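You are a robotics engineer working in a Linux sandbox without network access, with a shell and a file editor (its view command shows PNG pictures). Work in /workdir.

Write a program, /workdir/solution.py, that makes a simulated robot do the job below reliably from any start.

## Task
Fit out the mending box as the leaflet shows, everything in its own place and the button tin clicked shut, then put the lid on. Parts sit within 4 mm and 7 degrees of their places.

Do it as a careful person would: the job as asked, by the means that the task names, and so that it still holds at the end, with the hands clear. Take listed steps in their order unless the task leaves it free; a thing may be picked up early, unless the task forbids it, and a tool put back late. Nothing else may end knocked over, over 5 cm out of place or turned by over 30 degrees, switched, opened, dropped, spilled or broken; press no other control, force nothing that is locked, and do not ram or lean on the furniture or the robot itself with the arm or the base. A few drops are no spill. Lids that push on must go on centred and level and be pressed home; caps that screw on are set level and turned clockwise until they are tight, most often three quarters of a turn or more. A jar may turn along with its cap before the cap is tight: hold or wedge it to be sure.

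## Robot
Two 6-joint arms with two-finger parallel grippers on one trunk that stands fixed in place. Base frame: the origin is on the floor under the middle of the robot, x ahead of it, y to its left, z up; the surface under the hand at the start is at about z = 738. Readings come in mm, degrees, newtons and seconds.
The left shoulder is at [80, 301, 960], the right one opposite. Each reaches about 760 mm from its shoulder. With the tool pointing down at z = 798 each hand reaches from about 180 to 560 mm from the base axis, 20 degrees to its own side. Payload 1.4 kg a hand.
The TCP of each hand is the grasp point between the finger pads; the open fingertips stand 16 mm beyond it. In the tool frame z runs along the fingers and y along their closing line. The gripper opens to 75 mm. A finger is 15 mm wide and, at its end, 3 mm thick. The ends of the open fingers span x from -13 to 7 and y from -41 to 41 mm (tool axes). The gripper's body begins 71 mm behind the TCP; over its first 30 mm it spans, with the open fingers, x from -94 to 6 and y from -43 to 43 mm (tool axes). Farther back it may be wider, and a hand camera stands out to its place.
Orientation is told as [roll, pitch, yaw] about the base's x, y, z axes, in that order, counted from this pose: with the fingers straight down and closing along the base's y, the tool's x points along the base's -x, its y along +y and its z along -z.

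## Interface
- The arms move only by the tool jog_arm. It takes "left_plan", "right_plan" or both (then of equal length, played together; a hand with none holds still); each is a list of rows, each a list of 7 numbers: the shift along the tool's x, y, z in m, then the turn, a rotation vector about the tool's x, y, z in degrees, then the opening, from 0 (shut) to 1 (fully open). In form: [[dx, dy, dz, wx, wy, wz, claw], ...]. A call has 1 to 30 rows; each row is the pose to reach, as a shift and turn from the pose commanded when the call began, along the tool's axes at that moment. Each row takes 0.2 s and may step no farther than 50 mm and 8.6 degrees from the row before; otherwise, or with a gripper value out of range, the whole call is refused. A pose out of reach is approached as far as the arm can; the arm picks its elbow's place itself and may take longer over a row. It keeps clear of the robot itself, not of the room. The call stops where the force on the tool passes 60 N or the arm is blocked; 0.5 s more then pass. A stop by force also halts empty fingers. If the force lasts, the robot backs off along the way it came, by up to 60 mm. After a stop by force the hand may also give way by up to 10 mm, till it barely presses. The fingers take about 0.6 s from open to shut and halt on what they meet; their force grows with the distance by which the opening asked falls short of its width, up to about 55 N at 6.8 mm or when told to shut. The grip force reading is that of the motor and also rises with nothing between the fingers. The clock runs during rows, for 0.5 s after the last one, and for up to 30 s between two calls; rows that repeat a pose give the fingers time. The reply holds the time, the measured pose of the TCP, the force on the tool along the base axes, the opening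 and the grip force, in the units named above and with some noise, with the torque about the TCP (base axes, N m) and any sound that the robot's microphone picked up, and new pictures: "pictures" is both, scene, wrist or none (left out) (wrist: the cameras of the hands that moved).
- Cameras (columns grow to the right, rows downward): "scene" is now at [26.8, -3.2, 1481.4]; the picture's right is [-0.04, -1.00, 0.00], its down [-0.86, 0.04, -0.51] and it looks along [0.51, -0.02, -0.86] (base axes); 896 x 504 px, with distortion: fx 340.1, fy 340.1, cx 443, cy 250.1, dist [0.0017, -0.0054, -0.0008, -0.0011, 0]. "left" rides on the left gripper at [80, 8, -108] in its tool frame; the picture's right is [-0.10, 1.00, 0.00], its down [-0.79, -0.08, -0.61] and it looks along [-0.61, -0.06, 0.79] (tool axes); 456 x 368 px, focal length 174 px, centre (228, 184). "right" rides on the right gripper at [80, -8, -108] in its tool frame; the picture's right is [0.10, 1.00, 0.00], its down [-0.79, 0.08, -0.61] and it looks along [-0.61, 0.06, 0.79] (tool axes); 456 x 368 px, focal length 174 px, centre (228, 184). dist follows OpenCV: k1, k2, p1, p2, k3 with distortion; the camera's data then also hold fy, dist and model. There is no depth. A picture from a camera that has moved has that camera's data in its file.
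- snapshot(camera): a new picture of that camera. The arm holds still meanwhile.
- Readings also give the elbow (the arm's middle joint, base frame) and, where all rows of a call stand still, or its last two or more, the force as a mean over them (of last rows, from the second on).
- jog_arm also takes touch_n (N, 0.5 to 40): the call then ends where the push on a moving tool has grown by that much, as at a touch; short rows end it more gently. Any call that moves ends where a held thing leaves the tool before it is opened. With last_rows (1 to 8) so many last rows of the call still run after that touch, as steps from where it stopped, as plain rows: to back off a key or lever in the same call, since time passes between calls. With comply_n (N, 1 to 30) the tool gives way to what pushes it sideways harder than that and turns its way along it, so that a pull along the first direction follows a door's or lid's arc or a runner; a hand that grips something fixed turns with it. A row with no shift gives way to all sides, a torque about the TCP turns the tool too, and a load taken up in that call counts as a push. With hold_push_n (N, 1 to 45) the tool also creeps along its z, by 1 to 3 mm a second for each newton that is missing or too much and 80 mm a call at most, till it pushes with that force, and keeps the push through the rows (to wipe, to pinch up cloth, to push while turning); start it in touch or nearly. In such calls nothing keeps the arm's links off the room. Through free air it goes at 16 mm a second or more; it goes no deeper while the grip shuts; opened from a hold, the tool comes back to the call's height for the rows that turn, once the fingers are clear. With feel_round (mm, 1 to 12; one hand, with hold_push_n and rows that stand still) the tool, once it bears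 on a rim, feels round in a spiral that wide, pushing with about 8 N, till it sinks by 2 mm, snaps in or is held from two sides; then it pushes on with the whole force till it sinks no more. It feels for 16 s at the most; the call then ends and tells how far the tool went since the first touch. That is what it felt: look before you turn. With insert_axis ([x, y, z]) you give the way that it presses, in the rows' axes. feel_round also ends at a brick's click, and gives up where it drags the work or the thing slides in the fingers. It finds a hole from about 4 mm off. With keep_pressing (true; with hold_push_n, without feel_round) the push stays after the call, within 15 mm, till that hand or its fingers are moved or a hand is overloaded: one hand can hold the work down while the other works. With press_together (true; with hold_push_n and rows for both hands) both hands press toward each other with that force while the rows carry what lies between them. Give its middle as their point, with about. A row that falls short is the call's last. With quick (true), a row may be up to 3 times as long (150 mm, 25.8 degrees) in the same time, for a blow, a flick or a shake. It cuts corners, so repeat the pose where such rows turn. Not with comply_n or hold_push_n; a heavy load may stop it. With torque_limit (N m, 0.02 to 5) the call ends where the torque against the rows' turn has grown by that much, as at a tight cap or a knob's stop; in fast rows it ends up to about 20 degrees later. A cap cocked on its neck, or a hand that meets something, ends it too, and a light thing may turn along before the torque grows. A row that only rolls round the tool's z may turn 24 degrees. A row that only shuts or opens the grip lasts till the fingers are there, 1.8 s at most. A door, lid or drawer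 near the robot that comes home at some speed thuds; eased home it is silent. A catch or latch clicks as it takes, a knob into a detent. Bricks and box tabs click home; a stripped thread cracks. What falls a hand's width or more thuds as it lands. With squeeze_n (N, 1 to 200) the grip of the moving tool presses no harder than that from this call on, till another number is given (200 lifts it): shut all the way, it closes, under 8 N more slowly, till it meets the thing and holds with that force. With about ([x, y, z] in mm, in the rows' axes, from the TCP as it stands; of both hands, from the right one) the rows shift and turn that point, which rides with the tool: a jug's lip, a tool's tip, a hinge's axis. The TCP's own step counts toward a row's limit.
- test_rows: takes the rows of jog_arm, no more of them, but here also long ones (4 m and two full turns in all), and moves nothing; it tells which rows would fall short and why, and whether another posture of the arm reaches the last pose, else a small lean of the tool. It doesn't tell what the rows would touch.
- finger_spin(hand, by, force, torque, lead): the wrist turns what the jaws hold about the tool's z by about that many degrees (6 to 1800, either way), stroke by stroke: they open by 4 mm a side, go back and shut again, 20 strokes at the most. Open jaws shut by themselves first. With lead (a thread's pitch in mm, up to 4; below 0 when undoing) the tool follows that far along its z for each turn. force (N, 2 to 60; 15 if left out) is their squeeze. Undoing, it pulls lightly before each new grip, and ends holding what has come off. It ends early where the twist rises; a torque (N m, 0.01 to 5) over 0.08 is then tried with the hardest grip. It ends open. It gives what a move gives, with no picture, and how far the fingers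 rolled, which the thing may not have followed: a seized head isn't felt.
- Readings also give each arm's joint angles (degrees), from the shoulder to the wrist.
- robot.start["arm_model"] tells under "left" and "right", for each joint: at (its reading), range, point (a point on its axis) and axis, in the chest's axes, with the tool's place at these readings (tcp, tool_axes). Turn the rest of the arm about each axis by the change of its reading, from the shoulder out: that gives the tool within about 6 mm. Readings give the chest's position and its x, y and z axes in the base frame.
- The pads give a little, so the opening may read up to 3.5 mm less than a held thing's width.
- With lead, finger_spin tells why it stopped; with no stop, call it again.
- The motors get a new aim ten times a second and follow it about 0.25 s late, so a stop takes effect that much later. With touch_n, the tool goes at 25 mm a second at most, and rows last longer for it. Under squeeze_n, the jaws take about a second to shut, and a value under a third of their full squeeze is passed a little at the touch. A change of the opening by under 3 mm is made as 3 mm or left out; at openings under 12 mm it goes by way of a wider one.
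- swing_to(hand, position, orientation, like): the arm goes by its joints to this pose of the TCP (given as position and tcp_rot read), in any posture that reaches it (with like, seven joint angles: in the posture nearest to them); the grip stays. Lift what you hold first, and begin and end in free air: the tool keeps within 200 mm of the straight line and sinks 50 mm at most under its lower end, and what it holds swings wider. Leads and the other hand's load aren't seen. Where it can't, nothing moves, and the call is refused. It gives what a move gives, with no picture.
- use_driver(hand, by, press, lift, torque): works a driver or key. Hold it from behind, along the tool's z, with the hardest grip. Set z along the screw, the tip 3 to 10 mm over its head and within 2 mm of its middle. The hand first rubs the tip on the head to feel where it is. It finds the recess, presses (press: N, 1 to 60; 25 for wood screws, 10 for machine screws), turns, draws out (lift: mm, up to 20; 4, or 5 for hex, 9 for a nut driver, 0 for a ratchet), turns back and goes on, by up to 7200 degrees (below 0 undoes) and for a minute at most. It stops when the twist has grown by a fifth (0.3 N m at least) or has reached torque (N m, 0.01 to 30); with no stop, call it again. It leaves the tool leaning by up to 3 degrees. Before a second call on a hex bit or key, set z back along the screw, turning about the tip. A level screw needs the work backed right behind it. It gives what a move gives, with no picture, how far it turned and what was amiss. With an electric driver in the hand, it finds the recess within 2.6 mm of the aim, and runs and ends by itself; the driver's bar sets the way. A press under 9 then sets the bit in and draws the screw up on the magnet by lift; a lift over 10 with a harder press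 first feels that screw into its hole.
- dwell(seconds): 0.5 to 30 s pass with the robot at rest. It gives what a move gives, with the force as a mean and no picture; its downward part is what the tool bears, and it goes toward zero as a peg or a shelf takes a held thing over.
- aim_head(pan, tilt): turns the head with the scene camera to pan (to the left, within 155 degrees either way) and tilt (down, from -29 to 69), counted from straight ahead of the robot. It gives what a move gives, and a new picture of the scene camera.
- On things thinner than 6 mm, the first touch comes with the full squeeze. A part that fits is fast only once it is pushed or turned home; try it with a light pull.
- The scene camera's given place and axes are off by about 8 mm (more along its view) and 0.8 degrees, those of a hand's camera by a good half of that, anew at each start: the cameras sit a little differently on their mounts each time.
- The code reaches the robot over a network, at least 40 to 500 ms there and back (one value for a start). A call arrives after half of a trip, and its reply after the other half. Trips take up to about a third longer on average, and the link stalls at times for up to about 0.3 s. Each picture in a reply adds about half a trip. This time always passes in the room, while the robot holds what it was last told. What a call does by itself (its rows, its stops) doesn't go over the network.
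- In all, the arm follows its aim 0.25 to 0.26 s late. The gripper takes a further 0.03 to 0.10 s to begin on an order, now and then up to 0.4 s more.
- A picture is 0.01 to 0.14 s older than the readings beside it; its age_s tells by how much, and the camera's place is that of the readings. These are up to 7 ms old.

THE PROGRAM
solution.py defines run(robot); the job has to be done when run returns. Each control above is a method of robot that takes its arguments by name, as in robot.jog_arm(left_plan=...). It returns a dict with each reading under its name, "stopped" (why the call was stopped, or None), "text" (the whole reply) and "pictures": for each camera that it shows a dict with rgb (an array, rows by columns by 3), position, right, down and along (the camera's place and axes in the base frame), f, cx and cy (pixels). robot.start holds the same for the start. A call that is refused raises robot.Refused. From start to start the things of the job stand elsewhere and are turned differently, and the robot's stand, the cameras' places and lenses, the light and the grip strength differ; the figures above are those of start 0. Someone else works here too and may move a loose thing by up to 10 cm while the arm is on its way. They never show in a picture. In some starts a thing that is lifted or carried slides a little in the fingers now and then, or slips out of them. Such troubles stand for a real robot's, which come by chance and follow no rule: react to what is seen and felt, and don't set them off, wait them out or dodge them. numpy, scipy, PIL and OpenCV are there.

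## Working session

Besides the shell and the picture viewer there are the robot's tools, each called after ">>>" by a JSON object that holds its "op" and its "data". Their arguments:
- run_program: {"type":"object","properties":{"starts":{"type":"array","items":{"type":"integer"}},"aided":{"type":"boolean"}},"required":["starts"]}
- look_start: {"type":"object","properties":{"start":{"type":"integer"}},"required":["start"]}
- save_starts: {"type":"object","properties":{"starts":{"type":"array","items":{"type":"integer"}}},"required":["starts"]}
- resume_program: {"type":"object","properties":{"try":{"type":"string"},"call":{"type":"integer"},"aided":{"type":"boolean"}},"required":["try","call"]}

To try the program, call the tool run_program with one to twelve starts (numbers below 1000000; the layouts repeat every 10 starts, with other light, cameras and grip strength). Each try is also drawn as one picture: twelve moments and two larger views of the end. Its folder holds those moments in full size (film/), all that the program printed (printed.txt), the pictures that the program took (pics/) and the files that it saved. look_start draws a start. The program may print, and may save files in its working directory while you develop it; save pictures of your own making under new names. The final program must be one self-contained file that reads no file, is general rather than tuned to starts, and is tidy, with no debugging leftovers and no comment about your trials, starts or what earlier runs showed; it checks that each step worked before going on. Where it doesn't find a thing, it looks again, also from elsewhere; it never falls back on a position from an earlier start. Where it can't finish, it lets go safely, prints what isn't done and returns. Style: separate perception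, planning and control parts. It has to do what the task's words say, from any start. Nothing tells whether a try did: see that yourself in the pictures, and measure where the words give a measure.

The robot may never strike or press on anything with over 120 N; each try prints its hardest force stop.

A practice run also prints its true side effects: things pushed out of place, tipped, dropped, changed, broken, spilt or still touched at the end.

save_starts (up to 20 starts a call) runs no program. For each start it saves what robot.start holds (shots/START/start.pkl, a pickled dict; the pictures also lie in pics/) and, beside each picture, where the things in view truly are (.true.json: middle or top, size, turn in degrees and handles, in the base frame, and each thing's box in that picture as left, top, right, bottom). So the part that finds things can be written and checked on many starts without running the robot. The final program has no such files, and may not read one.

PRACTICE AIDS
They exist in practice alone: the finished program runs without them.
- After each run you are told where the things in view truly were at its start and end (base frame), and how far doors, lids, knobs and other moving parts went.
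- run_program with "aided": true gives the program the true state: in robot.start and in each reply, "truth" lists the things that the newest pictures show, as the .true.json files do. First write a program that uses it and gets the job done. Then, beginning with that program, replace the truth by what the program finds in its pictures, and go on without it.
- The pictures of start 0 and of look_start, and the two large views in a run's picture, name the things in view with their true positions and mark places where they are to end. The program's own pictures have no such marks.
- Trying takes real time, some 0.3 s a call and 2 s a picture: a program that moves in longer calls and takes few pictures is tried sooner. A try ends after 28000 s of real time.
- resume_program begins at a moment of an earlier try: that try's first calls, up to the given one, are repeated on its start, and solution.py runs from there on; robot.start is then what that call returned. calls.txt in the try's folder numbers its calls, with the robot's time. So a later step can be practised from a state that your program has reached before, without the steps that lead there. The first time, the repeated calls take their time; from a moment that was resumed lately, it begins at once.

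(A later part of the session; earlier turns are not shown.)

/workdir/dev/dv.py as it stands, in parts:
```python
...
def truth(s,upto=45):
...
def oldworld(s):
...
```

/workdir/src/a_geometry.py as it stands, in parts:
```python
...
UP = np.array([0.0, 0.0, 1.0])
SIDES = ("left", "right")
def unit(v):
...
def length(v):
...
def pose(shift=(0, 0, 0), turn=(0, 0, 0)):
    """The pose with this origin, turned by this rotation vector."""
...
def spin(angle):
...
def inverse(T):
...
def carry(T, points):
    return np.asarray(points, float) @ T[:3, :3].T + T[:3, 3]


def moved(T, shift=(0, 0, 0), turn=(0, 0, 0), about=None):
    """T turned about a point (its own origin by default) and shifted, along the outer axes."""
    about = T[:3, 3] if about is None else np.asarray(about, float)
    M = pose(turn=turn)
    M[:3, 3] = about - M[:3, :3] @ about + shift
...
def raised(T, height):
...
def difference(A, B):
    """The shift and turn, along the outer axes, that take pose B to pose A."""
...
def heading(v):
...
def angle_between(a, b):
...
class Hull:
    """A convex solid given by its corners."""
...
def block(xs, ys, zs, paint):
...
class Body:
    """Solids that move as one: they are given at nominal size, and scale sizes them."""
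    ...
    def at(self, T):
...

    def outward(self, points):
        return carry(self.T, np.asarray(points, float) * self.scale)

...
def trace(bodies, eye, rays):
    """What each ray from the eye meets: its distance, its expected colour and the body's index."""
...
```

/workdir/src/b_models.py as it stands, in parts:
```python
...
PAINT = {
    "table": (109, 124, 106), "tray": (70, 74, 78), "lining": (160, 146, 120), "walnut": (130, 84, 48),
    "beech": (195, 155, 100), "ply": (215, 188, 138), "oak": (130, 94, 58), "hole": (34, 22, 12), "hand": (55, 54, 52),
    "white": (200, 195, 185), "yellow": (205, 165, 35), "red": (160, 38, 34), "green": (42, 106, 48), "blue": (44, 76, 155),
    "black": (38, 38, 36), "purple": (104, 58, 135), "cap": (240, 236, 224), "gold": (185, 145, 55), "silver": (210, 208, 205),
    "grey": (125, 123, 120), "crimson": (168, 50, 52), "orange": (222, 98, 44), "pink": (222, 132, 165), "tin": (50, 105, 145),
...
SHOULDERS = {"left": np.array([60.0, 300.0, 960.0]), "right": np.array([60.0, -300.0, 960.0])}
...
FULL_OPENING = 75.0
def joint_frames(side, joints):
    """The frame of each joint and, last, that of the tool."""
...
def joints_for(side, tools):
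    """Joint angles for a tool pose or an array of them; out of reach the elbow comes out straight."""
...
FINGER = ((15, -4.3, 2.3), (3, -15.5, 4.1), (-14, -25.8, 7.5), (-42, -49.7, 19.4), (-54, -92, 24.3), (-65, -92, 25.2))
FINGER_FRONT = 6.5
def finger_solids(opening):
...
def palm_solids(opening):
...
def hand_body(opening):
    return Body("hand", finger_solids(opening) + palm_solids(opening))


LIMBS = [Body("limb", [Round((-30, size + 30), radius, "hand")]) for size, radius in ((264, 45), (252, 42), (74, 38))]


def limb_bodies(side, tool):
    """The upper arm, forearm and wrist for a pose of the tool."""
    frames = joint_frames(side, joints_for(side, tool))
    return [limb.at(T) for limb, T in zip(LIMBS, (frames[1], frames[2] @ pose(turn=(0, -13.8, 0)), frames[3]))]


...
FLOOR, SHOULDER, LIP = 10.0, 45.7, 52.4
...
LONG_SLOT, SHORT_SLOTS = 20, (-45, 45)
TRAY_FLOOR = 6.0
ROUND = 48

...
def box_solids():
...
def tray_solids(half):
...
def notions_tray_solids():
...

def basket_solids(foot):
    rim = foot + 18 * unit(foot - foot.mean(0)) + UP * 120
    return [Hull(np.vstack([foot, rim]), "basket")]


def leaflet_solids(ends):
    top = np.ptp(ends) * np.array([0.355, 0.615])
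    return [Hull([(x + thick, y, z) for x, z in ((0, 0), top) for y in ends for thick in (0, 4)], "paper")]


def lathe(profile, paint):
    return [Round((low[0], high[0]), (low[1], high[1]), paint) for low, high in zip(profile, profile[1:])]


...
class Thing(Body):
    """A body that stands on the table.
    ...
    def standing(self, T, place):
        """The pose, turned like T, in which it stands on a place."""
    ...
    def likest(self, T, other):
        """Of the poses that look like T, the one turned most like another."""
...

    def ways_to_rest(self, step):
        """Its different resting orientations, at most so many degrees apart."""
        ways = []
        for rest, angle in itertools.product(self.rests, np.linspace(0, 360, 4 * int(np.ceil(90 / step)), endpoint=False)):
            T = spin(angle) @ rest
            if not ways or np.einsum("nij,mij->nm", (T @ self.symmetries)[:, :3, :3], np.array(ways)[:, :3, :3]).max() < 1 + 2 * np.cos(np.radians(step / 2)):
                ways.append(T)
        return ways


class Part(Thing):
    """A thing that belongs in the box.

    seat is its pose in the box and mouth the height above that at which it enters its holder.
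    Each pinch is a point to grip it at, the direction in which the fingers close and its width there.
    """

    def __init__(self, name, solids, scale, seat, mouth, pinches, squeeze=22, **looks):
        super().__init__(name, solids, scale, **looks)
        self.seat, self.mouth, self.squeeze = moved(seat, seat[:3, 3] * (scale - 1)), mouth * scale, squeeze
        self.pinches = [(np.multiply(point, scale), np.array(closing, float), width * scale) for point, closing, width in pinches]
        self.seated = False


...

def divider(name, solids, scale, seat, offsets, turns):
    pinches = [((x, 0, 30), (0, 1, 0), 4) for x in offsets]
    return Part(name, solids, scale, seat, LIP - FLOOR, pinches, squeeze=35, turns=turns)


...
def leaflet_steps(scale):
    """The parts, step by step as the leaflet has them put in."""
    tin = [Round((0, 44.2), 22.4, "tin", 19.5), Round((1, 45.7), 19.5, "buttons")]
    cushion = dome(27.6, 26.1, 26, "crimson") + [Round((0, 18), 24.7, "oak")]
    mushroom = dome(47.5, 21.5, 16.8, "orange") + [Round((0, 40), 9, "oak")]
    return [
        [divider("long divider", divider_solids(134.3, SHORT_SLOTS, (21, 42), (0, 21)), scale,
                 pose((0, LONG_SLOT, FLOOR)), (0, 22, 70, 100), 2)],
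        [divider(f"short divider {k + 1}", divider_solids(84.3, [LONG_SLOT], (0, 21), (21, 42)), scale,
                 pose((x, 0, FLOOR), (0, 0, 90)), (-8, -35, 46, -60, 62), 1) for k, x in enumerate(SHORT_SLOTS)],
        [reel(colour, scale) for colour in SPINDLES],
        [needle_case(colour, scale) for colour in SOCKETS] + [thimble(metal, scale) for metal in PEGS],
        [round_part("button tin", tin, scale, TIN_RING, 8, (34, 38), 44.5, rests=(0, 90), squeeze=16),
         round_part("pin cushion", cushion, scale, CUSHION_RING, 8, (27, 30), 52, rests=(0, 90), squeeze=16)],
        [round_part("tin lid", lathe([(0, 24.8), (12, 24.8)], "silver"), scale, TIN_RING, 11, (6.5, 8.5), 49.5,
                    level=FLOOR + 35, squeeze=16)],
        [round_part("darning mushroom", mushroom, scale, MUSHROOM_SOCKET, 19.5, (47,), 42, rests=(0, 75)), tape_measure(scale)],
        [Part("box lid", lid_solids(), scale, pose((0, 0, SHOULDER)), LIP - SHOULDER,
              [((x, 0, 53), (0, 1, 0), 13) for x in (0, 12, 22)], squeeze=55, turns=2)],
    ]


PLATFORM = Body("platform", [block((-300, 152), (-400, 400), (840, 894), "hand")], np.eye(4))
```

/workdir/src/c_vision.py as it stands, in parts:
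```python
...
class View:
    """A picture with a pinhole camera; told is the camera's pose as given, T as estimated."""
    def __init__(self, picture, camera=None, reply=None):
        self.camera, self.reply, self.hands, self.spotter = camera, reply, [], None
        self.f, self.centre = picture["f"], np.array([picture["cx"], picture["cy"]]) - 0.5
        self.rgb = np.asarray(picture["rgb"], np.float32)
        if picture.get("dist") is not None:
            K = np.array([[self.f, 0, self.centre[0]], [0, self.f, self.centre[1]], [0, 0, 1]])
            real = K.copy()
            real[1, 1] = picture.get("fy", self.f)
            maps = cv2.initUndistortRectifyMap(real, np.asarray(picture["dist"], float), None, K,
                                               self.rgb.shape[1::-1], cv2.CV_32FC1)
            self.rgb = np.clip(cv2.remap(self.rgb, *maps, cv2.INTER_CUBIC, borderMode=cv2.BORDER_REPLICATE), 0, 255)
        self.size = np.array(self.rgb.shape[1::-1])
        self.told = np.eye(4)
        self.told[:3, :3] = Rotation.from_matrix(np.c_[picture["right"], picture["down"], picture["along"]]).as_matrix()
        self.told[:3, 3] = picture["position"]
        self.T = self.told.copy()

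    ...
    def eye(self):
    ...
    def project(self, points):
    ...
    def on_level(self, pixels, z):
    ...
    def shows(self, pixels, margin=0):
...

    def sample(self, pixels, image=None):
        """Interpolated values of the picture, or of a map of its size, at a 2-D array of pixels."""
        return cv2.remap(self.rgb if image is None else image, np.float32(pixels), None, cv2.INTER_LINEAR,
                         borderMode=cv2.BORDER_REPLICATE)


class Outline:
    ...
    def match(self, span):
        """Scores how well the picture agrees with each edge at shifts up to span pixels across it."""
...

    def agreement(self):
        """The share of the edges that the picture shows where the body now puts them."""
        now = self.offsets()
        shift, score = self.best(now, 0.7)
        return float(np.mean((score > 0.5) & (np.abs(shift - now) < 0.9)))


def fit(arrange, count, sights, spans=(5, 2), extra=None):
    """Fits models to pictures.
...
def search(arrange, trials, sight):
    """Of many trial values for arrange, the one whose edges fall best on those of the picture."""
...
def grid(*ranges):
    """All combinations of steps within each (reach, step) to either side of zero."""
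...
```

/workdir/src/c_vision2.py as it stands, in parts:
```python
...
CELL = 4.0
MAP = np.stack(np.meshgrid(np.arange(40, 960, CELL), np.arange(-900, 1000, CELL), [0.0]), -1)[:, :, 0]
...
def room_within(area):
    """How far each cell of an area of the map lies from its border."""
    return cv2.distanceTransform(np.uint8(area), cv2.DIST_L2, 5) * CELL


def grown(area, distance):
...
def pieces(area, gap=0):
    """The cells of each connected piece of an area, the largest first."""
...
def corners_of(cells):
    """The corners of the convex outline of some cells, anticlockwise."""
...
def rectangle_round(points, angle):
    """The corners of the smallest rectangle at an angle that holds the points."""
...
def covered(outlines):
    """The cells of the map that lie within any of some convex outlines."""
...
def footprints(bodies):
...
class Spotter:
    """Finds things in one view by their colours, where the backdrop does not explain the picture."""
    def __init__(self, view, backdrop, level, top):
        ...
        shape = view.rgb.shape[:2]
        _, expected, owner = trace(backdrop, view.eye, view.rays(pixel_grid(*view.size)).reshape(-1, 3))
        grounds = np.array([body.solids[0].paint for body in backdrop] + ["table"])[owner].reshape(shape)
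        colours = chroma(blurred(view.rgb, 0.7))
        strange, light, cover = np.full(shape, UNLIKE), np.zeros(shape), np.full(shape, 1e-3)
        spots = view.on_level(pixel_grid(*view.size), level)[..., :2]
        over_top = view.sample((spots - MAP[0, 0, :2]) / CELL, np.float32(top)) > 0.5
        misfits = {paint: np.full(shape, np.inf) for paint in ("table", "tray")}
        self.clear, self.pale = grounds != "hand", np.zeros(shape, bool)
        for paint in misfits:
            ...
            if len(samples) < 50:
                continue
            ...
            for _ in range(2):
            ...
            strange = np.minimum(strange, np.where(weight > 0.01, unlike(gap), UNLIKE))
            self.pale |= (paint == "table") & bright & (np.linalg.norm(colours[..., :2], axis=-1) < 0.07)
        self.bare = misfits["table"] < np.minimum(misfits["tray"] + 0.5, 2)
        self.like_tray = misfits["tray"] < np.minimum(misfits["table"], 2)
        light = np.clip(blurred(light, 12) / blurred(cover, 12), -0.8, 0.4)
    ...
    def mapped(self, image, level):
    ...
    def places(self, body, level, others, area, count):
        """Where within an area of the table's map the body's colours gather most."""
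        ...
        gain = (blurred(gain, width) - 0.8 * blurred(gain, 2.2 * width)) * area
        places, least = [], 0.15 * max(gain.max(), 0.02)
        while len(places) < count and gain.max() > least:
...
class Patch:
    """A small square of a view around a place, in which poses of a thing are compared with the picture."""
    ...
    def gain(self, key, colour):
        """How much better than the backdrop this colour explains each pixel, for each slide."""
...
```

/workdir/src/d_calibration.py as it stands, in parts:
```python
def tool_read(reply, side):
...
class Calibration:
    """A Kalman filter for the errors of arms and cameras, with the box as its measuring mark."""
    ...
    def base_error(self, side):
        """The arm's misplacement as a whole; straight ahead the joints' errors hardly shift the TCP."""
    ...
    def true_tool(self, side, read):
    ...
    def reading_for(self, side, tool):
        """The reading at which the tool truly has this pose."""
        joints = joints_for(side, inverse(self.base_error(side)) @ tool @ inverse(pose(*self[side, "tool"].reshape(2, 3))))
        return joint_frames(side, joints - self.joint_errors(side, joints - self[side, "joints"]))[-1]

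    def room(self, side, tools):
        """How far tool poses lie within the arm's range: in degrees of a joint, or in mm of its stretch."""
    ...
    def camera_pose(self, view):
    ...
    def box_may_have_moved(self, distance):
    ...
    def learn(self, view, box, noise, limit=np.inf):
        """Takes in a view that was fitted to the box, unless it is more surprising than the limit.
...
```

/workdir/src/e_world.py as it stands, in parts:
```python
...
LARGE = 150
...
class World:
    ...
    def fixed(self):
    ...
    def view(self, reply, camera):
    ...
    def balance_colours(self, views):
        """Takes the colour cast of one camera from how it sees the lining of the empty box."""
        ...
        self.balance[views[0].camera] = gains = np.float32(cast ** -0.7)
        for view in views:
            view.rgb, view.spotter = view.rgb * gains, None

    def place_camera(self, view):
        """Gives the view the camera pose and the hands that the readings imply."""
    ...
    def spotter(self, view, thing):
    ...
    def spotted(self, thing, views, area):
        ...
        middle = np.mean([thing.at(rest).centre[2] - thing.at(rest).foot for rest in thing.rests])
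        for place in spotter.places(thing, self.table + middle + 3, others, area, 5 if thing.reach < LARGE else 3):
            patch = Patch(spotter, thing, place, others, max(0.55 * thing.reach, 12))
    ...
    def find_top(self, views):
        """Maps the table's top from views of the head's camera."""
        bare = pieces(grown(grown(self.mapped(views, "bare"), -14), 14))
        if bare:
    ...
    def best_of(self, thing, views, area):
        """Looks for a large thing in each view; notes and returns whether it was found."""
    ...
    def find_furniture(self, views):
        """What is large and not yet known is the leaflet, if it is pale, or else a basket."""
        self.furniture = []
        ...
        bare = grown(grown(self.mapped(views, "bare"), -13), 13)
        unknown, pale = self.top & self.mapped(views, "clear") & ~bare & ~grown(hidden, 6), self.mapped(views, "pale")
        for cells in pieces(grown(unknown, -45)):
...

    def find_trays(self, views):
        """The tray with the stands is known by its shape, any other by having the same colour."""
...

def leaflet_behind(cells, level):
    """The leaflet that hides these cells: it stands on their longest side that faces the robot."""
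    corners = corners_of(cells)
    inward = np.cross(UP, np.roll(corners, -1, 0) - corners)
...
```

View /workdir/v/a1.png

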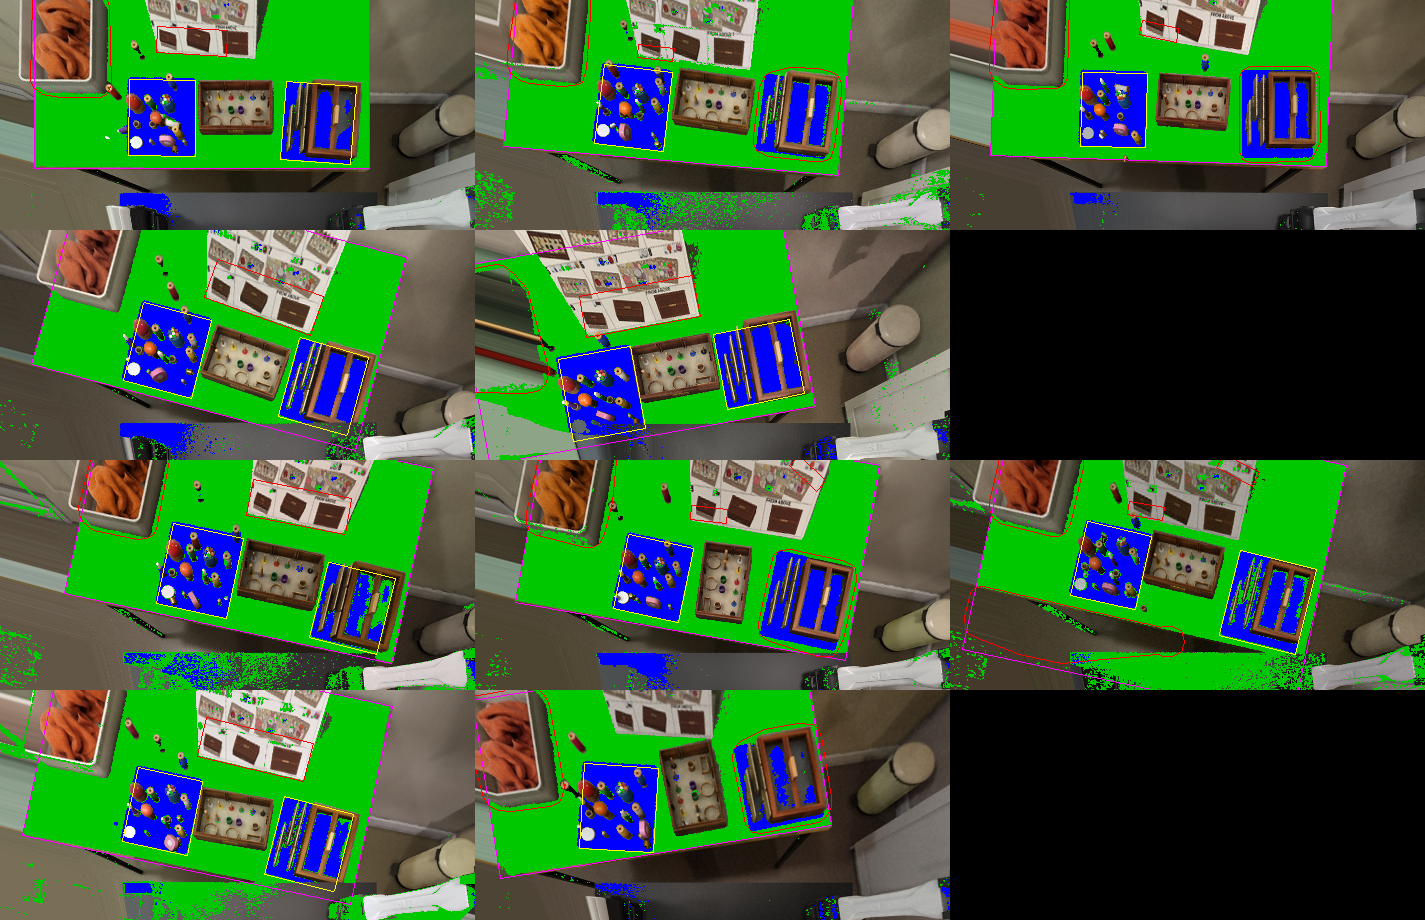

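```bash
cd /workdir && sed -i 's/self.bare = misfits\["table"\] < np.minimum(misfits\["tray"\] + 0.5, 2)/self.bare = self.clear \& (misfits["table"] < np.minimum(misfits["tray"] + 0.5, 2))/; s/return cv2.distanceTransform(np.uint8(area), cv2.DIST_L2, 5) \* CELL/return np.minimum(cv2.distanceTransform(np.uint8(area), cv2.DIST_L2, 5), 1e4) * CELL/' src/c_vision2.py && cat > /tmp/d.py <<'E'
exec(open('/workdir/dev/dv.py').read())
for s in (1,2,3,6,8,9):
    w,V=oldworld(s);S=[V(3),V(4)]
    w.balance_colours(S);w.find_top(S)
    w.steps=leaflet_steps(w.box.scale);w.parts=sum(w.steps,[]);p=w.parts[-1]
    print(s,corners_of(MAP[w.top])[:,:2].astype(int).tolist(),np.round(w.spotter(S[1],p).places(p,w.table+35,[],grown(w.top,-60),3))[:,:2].tolist(),truth(s)['mending box lid']['centre'])
    w.best_of(p,S[1:],grown(w.top,-60));print(p.T is not None and p.centre,p.certainty)
E
python /tmp/d.py
```

```text
1 [[492, 996], [40, 528], [40, 196], [868, -604], [956, -512], [956, 564], [508, 996]] [[720.0, 0.0], [748.0, 148.0], [252.0, 164.0]] [483.0, -317.0, 773.0]
[809.95  39.87 765.29] 0.016563235516634037
2 [[716, 996], [332, 828], [300, 808], [872, -480], [892, -512], [956, -480], [956, 536], [752, 992]] [[796.0, -84.0], [744.0, 696.0], [824.0, 64.0]] [498.0, -347.0, 776.0]
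[888.71 -54.65 769.65] 0.05129239379965594
3 [[956, 728], [420, 872], [76, -424], [848, -628], [956, -228]] [[820.0, 624.0], [956.0, 560.0], [612.0, -148.0]] [315.0, -347.0, 781.0]
[843.87 593.88 775.02] 0.026595500850788493
6 [[524, 944], [40, 492], [40, 172], [844, -692], [956, -588], [956, 480]] [[696.0, -212.0], [728.0, -64.0], [712.0, 592.0]] [379.0, -371.0, 785.0]
[ 785.23 -158.27  777.9 ] 0.04268269229147213
8 [[956, 784], [384, 908], [104, -408], [892, -572], [956, -280]] [[956.0, 668.0], [788.0, 696.0], [656.0, -112.0]] [324.0, -295.0, 783.0]
[840.47 683.15 775.67] 0.029363287883911238
9 [[792, 916], [244, 384], [944, -340], [956, -328], [956, 744]] [[796.0, 152.0], [808.0, 304.0], [476.0, 480.0]] [591.0, -252.0, 780.0]
[931.95 246.19 772.75] -0.0021438266964685436
```

```bash
cd /workdir && python - <<'E'
p='src/e_world.py';s=open(p).read()
old=s[s.index('        bare = pieces(grown(grown(self.mapped'):s.index('        for view in views:\n            view.spotter = None\n\n    def best_of')]
new='''        bare = self.mapped(views, "bare")
        found = pieces(grown(grown(bare, -14), 14))
        if found:
            corners = corners_of(np.vstack([cells for cells in found if len(cells) > 0.12 * len(found[0])]))
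            border = bare & grown(self.mapped(views, "clear") & ~bare, 6)
            tops = (covered([rectangle_round(corners, angle)]) for angle in np.arange(0, 90, 0.5))
            self.top = max(tops, key=lambda top: (top & border & ~grown(top, -12)).sum())
'''
s=s.replace(old,new).replace("5 if thing.reach < LARGE else 3","5 if thing.reach < LARGE else 8")
old=s[s.index('        unknown, pale = self.top &'):s.index('    def find_trays')]
new='''        unknown = grown(self.top & self.mapped(views, "clear") & ~bare & ~grown(hidden, 6), -20)
        vivid = self.mapped(views, "vivid")
        for cells in pieces(grown(unknown, -30), 30):
            area = grown(grown(covered([cells]), 45) & unknown, 20)
            if vivid[area].mean() < 0.06 and area.sum() * CELL ** 2 > LARGE ** 2:
                self.furniture.append(self.leaflet_behind(MAP[area], views))
            else:
                self.furniture.append(Body("basket", basket_solids(corners_of(MAP[area])), pose(UP * self.table)))

    def leaflet_behind(self, cells, views):
        """The leaflet that hides these cells: it stands on their longest side that faces the robot."""
        corners = corners_of(cells)
        inward = np.cross(UP, np.roll(corners, -1, 0) - corners)
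        T = spin(heading(inward[inward[:, 0].argmax()]))
        xs, ys, _ = (cells @ T[:3, :3]).T
        foot = ys[xs < xs.min() + 25]
        T, scale = T @ pose((xs.min(), (foot.min() + foot.max()) / 2, self.table)), np.ptp(foot) / LEAFLET_WIDTH
        leaflet = Body("leaflet", leaflet_solids())

        def arrange(x):
            leaflet.T, leaflet.scale = T @ pose((8 * x[0], 8 * x[1], 0), (0, 2 * x[2], 2 * x[3])), scale + 0.03 * x[4]

        fit(arrange, 5, lambda: [(view, leaflet, self.fixed() + view.hands) for view in views], (8, 5, 2))
        return leaflet

'''
s=s.replace(old,new).replace("if it is pale, or else","if it has no vivid colours, or else")
s=s[:s.index('\n\ndef leaflet_behind(cells')]
open(p,'w').write(s)
p='src/c_vision2.py';s=open(p).read()
s=s.replace('self.clear, self.pale = grounds != "hand", np.zeros(shape, bool)','self.clear, self.vivid = grounds != "hand", np.linalg.norm(colours[..., :2], axis=-1) > 0.2')
s=s.replace('            self.pale |= (paint == "table") & bright & (np.linalg.norm(colours[..., :2], axis=-1) < 0.07)\n','').replace("0.15 * max(gain.max(), 0.02)","0.1 * max(gain.max(), 0.02)")
open(p,'w').write(s)
p='src/b_models.py';s=open(p).read()
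old=s[s.index('def leaflet_solids'):s.index('def lathe')]
new='''def leaflet_solids():
    sheet = [(x + thick, y, z) for x, z in ((0, 0), (0.355, 0.615)) for y in (-0.5, 0.5) for thick in (0, 0.01)]
    return [Hull(np.multiply(sheet, LEAFLET_WIDTH), "paper")]


'''
s=s.replace(old,new).replace("TRAY_FLOOR = 6.0\n","TRAY_FLOOR, LEAFLET_WIDTH = 6.0, 450.0\n");open(p,'w').write(s)
E
python dev/det3.py 01234 & python dev/det3.py 56789; wait; python -c "
import cv2,numpy as np
cv2.imwrite('v/a1.png',np.vstack([cv2.imread('v/a0.png'),cv2.imread('v/a5.png')]))"; python dev/det2.py 01234 & python dev/det2.py 56789; wait
```

```text
5 ['leaflet', 'basket', 'notions tray', 'tray']
6 ['leaflet', 'basket', 'notions tray', 'tray']
7 ['leaflet', 'basket', 'notions tray', 'tray']
8 ['leaflet', 'basket', 'notions tray', 'tray']
9 ['basket', 'leaflet', 'notions tray', 'tray']
0 ['basket', 'leaflet', 'notions tray', 'tray']
1 ['leaflet', 'basket', 'notions tray', 'tray']
2 ['basket', 'leaflet', 'notions tray', 'tray']
3 ['leaflet', 'basket', 'notions tray', 'tray']
4 ['leaflet', 'basket', 'notions tray', 'tray']
0 [ 1.  7. 13.] LonDiv:34 ShoDiv1:45 ShoDiv2:39 WhiRee:45!ERR9 YelRee:55 RedRee:45 GreRee:0- BluRee:39 BlaRee:43 GreCas:9!ERR77 PurCas:32!ERR9 GolThi:26 SilThi:16 ButTin:24 PinCus:36 TinLid:73 DarMus:46 TapMea:72 BoxLid:56 NotTra:34 ['basket', 'leaflet', 'tray']
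5 [ 1.  7. 15.] LonDiv:15!ERR11 ShoDiv1:43 ShoDiv2:41 WhiRee:38 YelRee:45 RedRee:42 GreRee:34 BluRee:36!ERR8 BlaRee:42 GreCas:41 PurCas:45 GolThi:39 SilThi:34 ButTin:14 PinCus:40 TinLid:82 DarMus:71 TapMea:67 BoxLid:44 NotTra:24 ['leaflet', 'basket', 'tray']
1 [ 1.  7. 13.] LonDiv:25 ShoDiv1:41 ShoDiv2:37 WhiRee:29 YelRee:54 RedRee:49 GreRee:28 BluRee:17 BlaRee:37 GreCas:49 PurCas:34 GolThi:44 SilThi:33 ButTin:20 PinCus:47 TinLid:71 DarMus:62 TapMea:60 BoxLid:61!ERR8 NotTra:30 ['leaflet', 'basket', 'tray']
6 [ 1.  7. 12.] LonDiv:30 ShoDiv1:38 ShoDiv2:35 WhiRee:34 YelRee:54 RedRee:55 GreRee:47 BluRee:41 BlaRee:42 GreCas:47 PurCas:27 GolThi:33 SilThi:0- ButTin:18 PinCus:47 TinLid:56 DarMus:77 TapMea:68 BoxLid:50 NotTra:37 ['leaflet', 'basket', 'tray']
2 [ 1.  7. 12.] LonDiv:30 ShoDiv1:39 ShoDiv2:30 WhiRee:47 YelRee:66 RedRee:61 GreRee:53 BluRee:50 BlaRee:45 GreCas:52 PurCas:50 GolThi:18 SilThi:28 ButTin:16 PinCus:44 TinLid:51 DarMus:61 TapMea:74 BoxLid:48!ERR8 NotTra:43 ['basket', 'leaflet', 'tray']
7 [ 1.  7. 19.] LonDiv:29 ShoDiv1:0- ShoDiv2:0- WhiRee:29 YelRee:54 RedRee:45 GreRee:29 BluRee:10 BlaRee:0- GreCas:41 PurCas:59 GolThi:20 SilThi:16 ButTin:18 PinCus:49 TinLid:68 DarMus:66 TapMea:50 BoxLid:52 NotTra:29 ['leaflet', 'basket', 'tray']
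3 [ 1.  8. 13.] LonDiv:40 ShoDiv1:43 ShoDiv2:42 WhiRee:37 YelRee:61 RedRee:52 GreRee:42 BluRee:41 BlaRee:41 GreCas:51 PurCas:61 GolThi:24 SilThi:11!ERR170 ButTin:21 PinCus:45 TinLid:75 DarMus:68 TapMea:63 BoxLid:52!ERR9 NotTra:29 ['leaflet', 'basket', 'tray']
8 [ 1.  8. 13.] LonDiv:33 ShoDiv1:34 ShoDiv2:28 WhiRee:29 YelRee:37 RedRee:29 GreRee:36 BluRee:29 BlaRee:32 GreCas:54 PurCas:41 GolThi:37 SilThi:0- ButTin:21 PinCus:43 TinLid:68 DarMus:41 TapMea:38 BoxLid:54 NotTra:26 ['leaflet', 'basket', 'tray']
4 [ 1.  8. 15.] LonDiv:37 ShoDiv1:44 ShoDiv2:43 WhiRee:44 YelRee:51 RedRee:18 GreRee:51 BluRee:27 BlaRee:23 GreCas:56 PurCas:49 GolThi:15 SilThi:14!ERR463 ButTin:20 PinCus:44 TinLid:56 DarMus:67 TapMea:73 BoxLid:42!ERR7 NotTra:40 ['leaflet', 'basket', 'tray']
9 [ 1.  8. 18.] LonDiv:12!ERR14 ShoDiv1:48 ShoDiv2:0- WhiRee:40 YelRee:55 RedRee:51 GreRee:40 BluRee:37 BlaRee:34 GreCas:44 PurCas:40 GolThi:31 SilThi:33!ERR9 ButTin:24 PinCus:40 TinLid:79 DarMus:57 TapMea:61 BoxLid:47!ERR9 NotTra:37 ['basket', 'leaflet', 'tray']
```

View /workdir/v/a1.png

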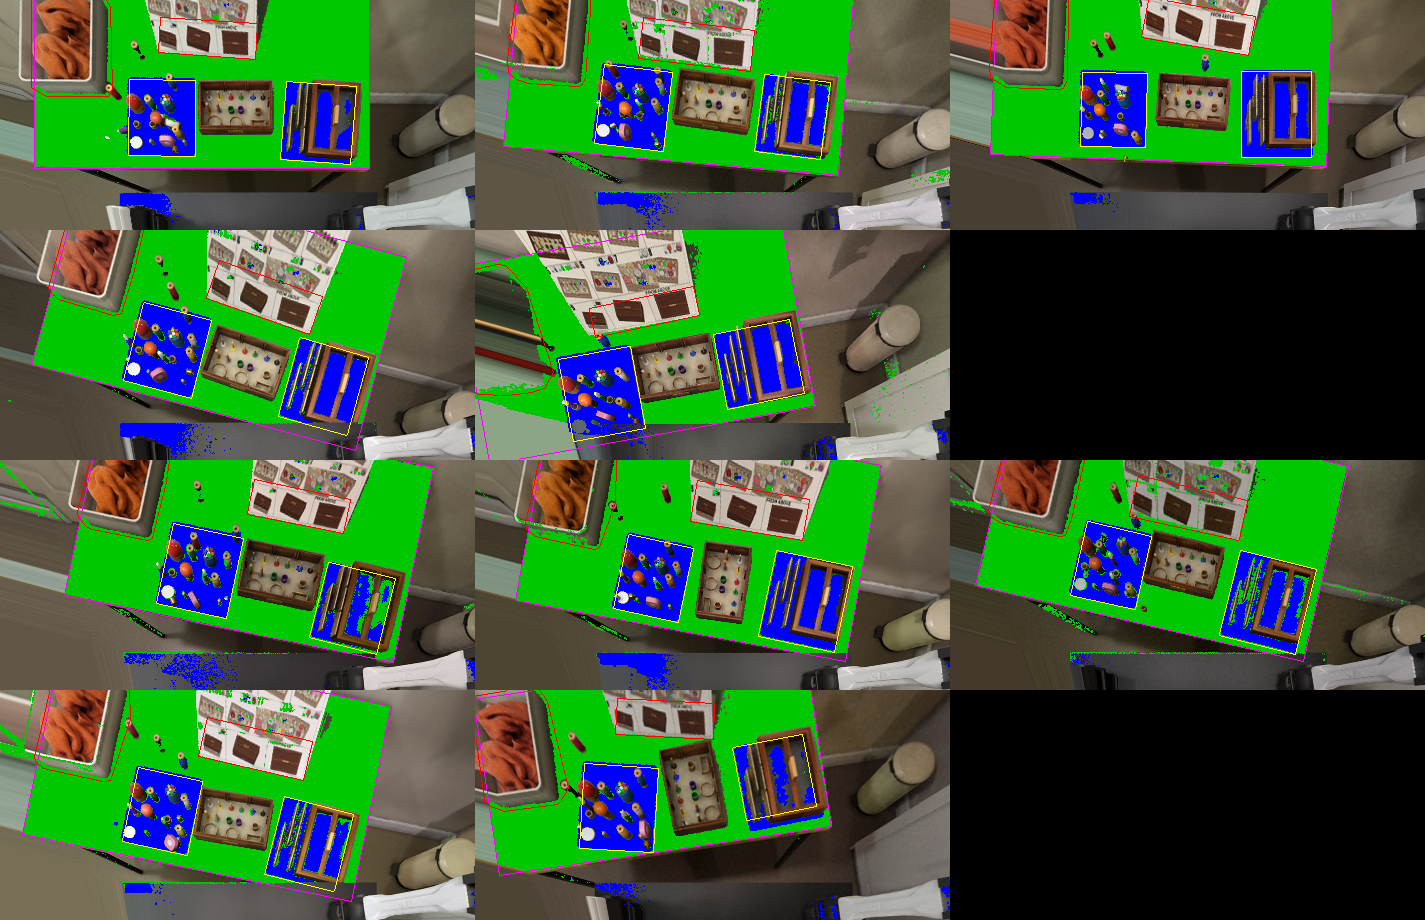

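```bash
cd /workdir && sed -n '/class Arm/,$p' dev/kin0.py; python - <<'E'
import pickle,glob
f=glob.glob('/workdir/runs/005*/log.pkl')
if f:
    L=pickle.load(open(f[0],'rb'))
    for o in L:
        if o.get('stopped'): print(o['text'][:900]);break
    print(L[0].keys())
E
ls runs; cat dev/mont.py
```

```text
class Arm:
    def __init__(s,robot,side,log):
        s.r=robot;s.side=side;s.log=log
        s.p=np.array(robot.start[side+'_position']);s.R=rpy2R(robot.start[side+'_tcp_rot'])
    def go(s,p,R,pic=None,step=40,astep=8,hold=0,tag='',**kw):
        p=np.array(p,float)
        while True:
            d=s.R.T@(p-s.p); w=np.degrees(Rot.from_matrix(s.R.T@R).as_rotvec())
            n=int(max(1,np.ceil(np.linalg.norm(d)/step),np.ceil(np.linalg.norm(w)/astep)))
            m=min(n,30-hold)
            rows=[[*(d*k/n/1000),*(w*k/n),s.claw] for k in range(1,m+1)]
            rows+=[rows[-1]]*hold
            a={s.side+'_plan':[[float(x) for x in r] for r in rows]}
            if pic and m==n:a['pictures']=pic
            t=time.time(); o=s.r.jog_arm(**a,**kw)
            s.p=s.p+s.R@d*m/n; s.R=s.R@rv(w*m/n)
            s.note(o,tag,time.time()-t)
            if m==n: return o
    claw=1.0
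    def note(s,o,tag,dt=0):
        o['cmd']=(s.side,s.p.copy(),s.R.copy(),s.claw);o['tag']=tag;s.log.append(o)
        e=np.array(o[s.side+'_position'])-s.p; er=np.degrees(Rot.from_matrix(rpy2R(o[s.side+'_tcp_rot'])@s.R.T).as_rotvec())
        print(len(s.log)-1,tag,s.side[0],'t',o['t'],'real %.1f'%dt,'cmd',s.p.round(),'err',e.round(1),er.round(1),'F',o[s.side+'_contact_force'],'w',o[s.side+'_grip_width'],o['stopped'])
t: 6.1
left_position: [399.6, 559.9, 761.1]
left_tcp_rot: [0.1, 0.2, 60.1]
left_contact_force: [-0.3, 1.0, 2.2]
left_torque: [-0.04, -0.04, 0.01]
left_grip_width: 75.1
left_grasp_force: 0.0
left_joint angles: [-39.5, 56.5, 0.0, 71.8, 52.0, 90.0, 20.6]
left_elbow: [244.9, 452.9, 1105.9]
right_position: [306.4, -130.2, 971.7]
right_tcp_rot: [0.2, 0.2, 0.3]
right_contact_force: [0.4, -0.3, 0.1]
right_torque: [0.02, -0.03, -0.02]
right_grip_width: 75.1
right_grasp_force: 0.0
right_joint angles: [30.2, 14.2, 0.0, 90.5, 75.4, 89.8, 30.0]
right_elbow: [133.0, -257.1, 1215.8]
left joints allow a turn about the tool's z of: [140.0, -100.0]
chest position: [-0.1, -0.0, 960.0]
chest axes: [[1.0, 0.0, 0.0], [0.0, 1.0, 0.0], [0.0, 0.0, 1.0]]
head pan, tilt: [-5.2, 57.1]
stopped in row 10 (left hand): the force on the tool changed by as much as was asked; the commanded pose now lies on the row's line,
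dict_keys(['stopped', 'text', 't', 'left_position', 'left_tcp_rot', 'left_contact_force', 'left_torque', 'left_grip_width', 'left_grasp_force', 'left_joint angles', 'left_elbow', 'right_position', 'right_tcp_rot', 'right_contact_force', 'right_torque', 'right_grip_width', 'right_grasp_force', 'right_joint angles', 'right_elbow', 'chest position', 'chest axes', 'head pan, tilt', 'pictures', 'arm_model'])
002_start3
003_start3
004_start0
004_start1
004_start2
004_start3
004_start4
004_start5
004_start6
004_start7
004_start8
004_start9
005_start5
import cv2,numpy as np,pickle,sys
def mont(ims,cols,path,s=1.0,labels=None):
    out=[]
    for i,im in enumerate(ims):
        im=cv2.resize(np.ascontiguousarray(im[...,::-1]),None,fx=s,fy=s,interpolation=cv2.INTER_CUBIC if s>1 else cv2.INTER_AREA)
        if labels: cv2.putText(im,str(labels[i]),(3,14),0,.5,(0,255,255),1)
        out.append(im)
    H=max(i.shape[0] for i in out);W=max(i.shape[1] for i in out)
    out=[cv2.copyMakeBorder(i,0,H-i.shape[0],0,W-i.shape[1],0) for i in out]
    while len(out)%cols: out.append(out[0]*0)
    cv2.imwrite(path,np.vstack([np.hstack(out[i:i+cols]) for i in range(0,len(out),cols)]))
```

```bash
cd /workdir && cp -r src /tmp/src_bak1 && df -h . | tail -1 && cat > src/e_world.py <<'E'


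USUAL_TABLE = 740.0
LARGE = 150
DOUBTFUL, SURE = 0.09, 0.25

# How far a pose may be off, as three shifts and three turns: for a thing at liberty, in its holder and between the fingers.
LOOSE, SEATED, HELD = (4, 4, 5, 10, 10, 10), (1.5, 1.5, 2.5, 3, 3, 3), (3, 1, 3, 2, 7, 2)


def resting(thing):
    slide = max(2 * thing.grain, 3.5)
    return slide, slide, 0.9, 0.3, 0.3, min(np.degrees(1.5 * slide / thing.reach), 12)


def best(bodies):
    return max(filter(None, bodies), key=lambda body: body.merit, default=None)


class World:
    """What is known about the things on the table, and how pictures add to it."""

    def __init__(self, start):
        self.calibration = Calibration(start)
        self.box = Thing("box", box_solids())
        self.table, self.top = USUAL_TABLE, (np.abs(MAP[..., :2] - (500, 100)) < (300, 600)).all(-1)
        self.balance = dict.fromkeys(("scene", *SIDES), 1)
        self.trays, self.furniture, self.steps, self.parts = [], [], [], []

    def fixed(self):
        return [thing for thing in (self.box, PLATFORM, *self.trays, *self.furniture) if thing.T is not None]

    def known(self, but=None):
        return [part for part in self.parts if part.T is not None and (but is None or part.name != but.name)]

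    def neighbours(self, thing):
        return [part for part in self.known(thing) if part.reach <= LARGE]

    def ground(self, point):
        """The height of what lies under a point."""
        for holder in self.trays + [self.box] * bool(self.parts):
            if (np.abs(holder.inward(point)[:2]) < holder.bounds[0, 1, :2]).all():
                return self.table + holder.bounds[0, 1, 2] * holder.scale
        return self.table

    def seat(self, part):
        return self.box.T @ part.seat

    # ---- views

    def view(self, reply, camera):
        view = View(reply["pictures"][camera], camera, reply)
        view.rgb = view.rgb * self.balance[camera]
        return self.place_camera(view)

    def place_camera(self, view):
        """Gives the view the camera pose and the hands that the readings imply."""
        view.T, view.spotter, view.hands = self.calibration.camera_pose(view), None, []
        for side in SIDES:
            tool = self.calibration.true_tool(side, tool_read(view.reply, side))
            view.hands.append(hand_body(round(view.reply[side + "_grip_width"])).at(tool))
            view.hands += limb_bodies(side, tool) if side != view.camera else []
        return view

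    def balance_colours(self, views):
        """Takes the colour cast of one camera from how it sees the lining of the empty box."""
        floor = self.box.outward(grid((120, 8), (70, 8), (0, 1)) + UP * FLOOR)
        seen = np.vstack([view.sample(view.project(floor)[None])[0][view.sees(floor, [self.box] + view.hands, 0.1)]
                          for view in views]) + 1
        cast = np.median(seen / seen.mean(1, keepdims=True), 0) * np.mean(PAINT["lining"]) / PAINT["lining"]
        self.balance[views[0].camera] = gains = np.float32(cast ** -0.7)
        for view in views:
            view.rgb, view.spotter = view.rgb * gains, None

    def spotter(self, view, thing):
        backdrop = [body for body in self.fixed() + self.known() if body.reach > LARGE and body.name != thing.name] + view.hands
        if view.spotter is None or view.spotter.backdrop != backdrop:
            view.spotter = Spotter(view, backdrop, self.table, self.top)
        return view.spotter

    def in_view(self, part, view):
        """The share of the part that the view shows."""
        return view.sees(part.samples(), self.fixed() + self.known(part) + view.hands, 5).mean()

    # ---- the box as the measuring mark

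    def register(self, view, swing=0.0, limit=40):
        """Fits the camera of a view to the box and learns from that; swing is how far its aim may be off."""
        expected = self.place_camera(view).T
        own = view.hands[0 if view.camera == "left" else -1] if view.camera in SIDES else None

        def sight():
            hands = [body.at(view.T @ inverse(expected) @ body.T) if body is own else body for body in view.hands]
            return view, self.box, self.known() + self.trays + hands

        def aim(x):
            view.T = moved(expected, turn=x, about=own.outward((-44, 0, -100)) if own else None)

        def arrange(x):
            view.T = moved(guess, *(x * spreads).reshape(2, 3))

        if swing:
            search(aim, grid(*[(swing, swing / 10)] * 3), sight())
        guess, spreads = view.T, np.repeat((10.0, 3.0) if swing else (4.0, 1.0), 3)
        _, covariance, outlines = fit(arrange, 6, lambda: [sight()], (8, 6, 4, 2) if swing else (5, 2))
        view.agreement = agreement(outlines, 30)
        noise = 0.6 * covariance * np.outer(spreads, spreads) + np.diag(np.repeat((0.05, 0.01), 3)) ** 2
        view.surprise = self.calibration.learn(view, self.box, noise, limit) if view.agreement > 0.35 else np.inf
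        self.move_box(self.calibration.box_pose)
        self.place_camera(view)
        view.registered = view.surprise < limit
        return view.registered

    def move_box(self, T):
        for part in self.known():
            if part.seated:
                part.T = T @ inverse(self.box.T) @ part.T
        self.calibration.state[:4] = [*T[:3, 3], heading(T[:3, 0])]
        self.box.T, self.box.scale, self.table = self.calibration.box_pose, self.calibration.scale, T[2, 3]

    # ---- poses of single things

    def fitted(self, thing, T, views, spreads, axes=np.eye(3)):
        """The thing in the pose near T at which its edges fall on those in the views, of which the last counts as true."""
        body, views = thing.at(T), [copy.copy(view) for view in views]
        centre, cameras = body.centre, [view.T for view in views]

        def arrange(x):
            body.T = moved(T, *(x[:6] * spreads).reshape(2, 3) @ axes.T, centre)
            for view, camera, shift in zip(views, cameras, x[6:].reshape(-1, 3)):
                view.T = moved(camera, shift * (0.25 if view.registered and views[-1].registered else 1.0))

        scenery = self.fixed() + self.known(thing)
        spans = (7, 5, 3, 2) if thing.reach > 80 else (3, 2) if views[-1].camera == "scene" else (6, 3, 2)
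        outlines = fit(arrange, 3 + 3 * len(views), lambda: [(view, body, scenery + view.hands) for view in views], spans)[2]
        body.agreement = agreement(outlines, 4)
        return body

    def rated(self, body, views):
        """Notes on a fitted body how much of the pictures it explains, and how certain that makes it."""
        areas = [Patch(self.spotter(view, body), body, body.centre, self.neighbours(body), 0).match(body.T)[:2]
                 for view in views if view.shows(view.project(body.centre))]
        explained, in_view = np.sum(areas + [(0, 0)], 0)
        body.merit = explained * (body.agreement + 0.15)
        body.certainty = body.merit / (in_view + 0.15 * body.reach ** 2)
        return body

    def rested(self, thing, T, view):
        """The nearest resting pose, at the same place in the view, and how many mm it differs from T."""
        ups = np.array([(rest @ thing.symmetries)[:, 2, :3] for rest in thing.rests]).reshape(-1, 3) @ T[:3, :3].T
        up, centre = ups[ups[:, 2].argmax()], thing.at(T).centre
        T = moved(T, turn=unit(np.cross(up, UP)) * angle_between(up, UP), about=centre)
        drop, ray = self.ground(centre) - thing.at(T).foot, unit(centre - view.eye)
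        shift = np.r_[ray[:2] * drop * ray[2] / max(ray[2] ** 2, 0.3), drop]
        return moved(T, shift), np.hypot(drop, np.radians(angle_between(up, UP)) * min(thing.reach, 40))

    def refined(self, thing, T, views):
        """The thing fitted and rated near T: at rest on the ground, unless the pictures show that it leans or lies higher."""
        level, off = self.rested(thing, T, views[-1])
        still = self.rated(self.fitted(thing, level, views, resting(thing)), views)
        if off > 3 or len(views) > 1:
            free = self.rated(self.fitted(thing, T if off > 3 else still.T, views, LOOSE), views)
            if self.rested(thing, free.T, views[-1])[1] > 3 and free.merit > still.merit + (off <= 3) * 0.1 * abs(still.merit):
                return free
        return still

    def spotted(self, thing, views, area):
        """The best match for the thing within an area of the table, as seen in the last view; None if there is none."""
        spotter, others, matches = self.spotter(views[-1], thing), self.neighbours(thing), []
        ways = thing.ways_to_rest(np.degrees(3 * thing.grain / thing.reach))
        middle = np.mean([thing.at(rest).centre[2] - thing.at(rest).foot for rest in thing.rests])
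        for place in spotter.places(thing, self.table + middle + 3, others, area, 5 if thing.reach < LARGE else 8):
            patch = Patch(spotter, thing, place, others, max(0.55 * thing.reach, 12))
            foot = [*place[:2], self.ground(place) if isinstance(thing, Part) else self.table]
            found = sorted((patch.match(thing.standing(way, foot)) for way in ways), key=lambda match: -match[0])
            matches += [match for k, match in enumerate(found[:12]) if all(
                thing.gap(match[2], better[2])[1] > 40 for better in found[:k])]
        matches.sort(key=lambda match: -match[0])
        return best(self.refined(thing, T, views) for gain, _, T in matches[:5] if gain > max(0.45 * matches[0][0], 0))

    def review(self, part, views):
        """Fits a loose part anew to the views that show it, and forgets its place if it is not there."""
        shares = [self.in_view(part, view) for view in views]
        views = [view for view, share in zip(views, shares) if share > 0.3]
        if not views:
            return False
        body = self.refined(part, part.T, views)
        if body.certainty < SURE:
            near = np.linalg.norm(MAP[..., :2] - part.centre[:2], axis=-1) < part.reach + 20
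            body = best([body, self.spotted(part, views, near)])
        if body.agreement < 0.6 and len(views) > 1:
            ray = unit(views[-1].eye - body.centre)
            body = best([body] + [self.refined(part, moved(body.T, ray * nearer), views) for nearer in (9, 18, 30)])
        if body.certainty > DOUBTFUL:
            part.T, part.certainty = body.T, body.certainty
        elif max(shares) > 0.6:
            part.forget()
        return body.certainty > DOUBTFUL

    def search_for(self, parts, views):
        """Looks for parts in the last view, the plainest first, and keeps each match that is better than what was known."""
        for part in sorted(parts, key=lambda part: -part.reach + 12 * (part.paint in ("black", "white"))):
            body = self.spotted(part, views, grown(self.top, 12 if part.reach < 80 else -20) & ~footprints(self.furniture))
            if body and body.certainty > max(part.certainty, DOUBTFUL):
                part.T, part.certainty = body.T, body.certainty

    def notch_side(self, part, views):
        """Above zero if a divider's notch shows where its pose has it, below zero if it shows at the other end."""
        evidence = 0.0
        for view in views:
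            face = 2.1 * np.sign(part.inward(view.eye)[1])
            spots = np.array([[[(end * part.notch + x, face, z) for x in np.arange(-8, 8.1)] for z in np.arange(4, 19, 1.5)]
                              for end in (1, -1)])
            points = part.outward(spots.reshape(-1, 3))
            rows = view.sees(points, self.fixed() + self.known(part) + view.hands, 1).reshape(spots.shape[:3]).all((0, 2))
            if rows.sum() > 2:
                strips = np.log(view.sample(view.project(points)[None]).reshape(spots.shape)[:, rows] + 20)
                profile = np.median(strips - strips[:, :, [0, 1, -2, -1]].mean(2, keepdims=True), 1)
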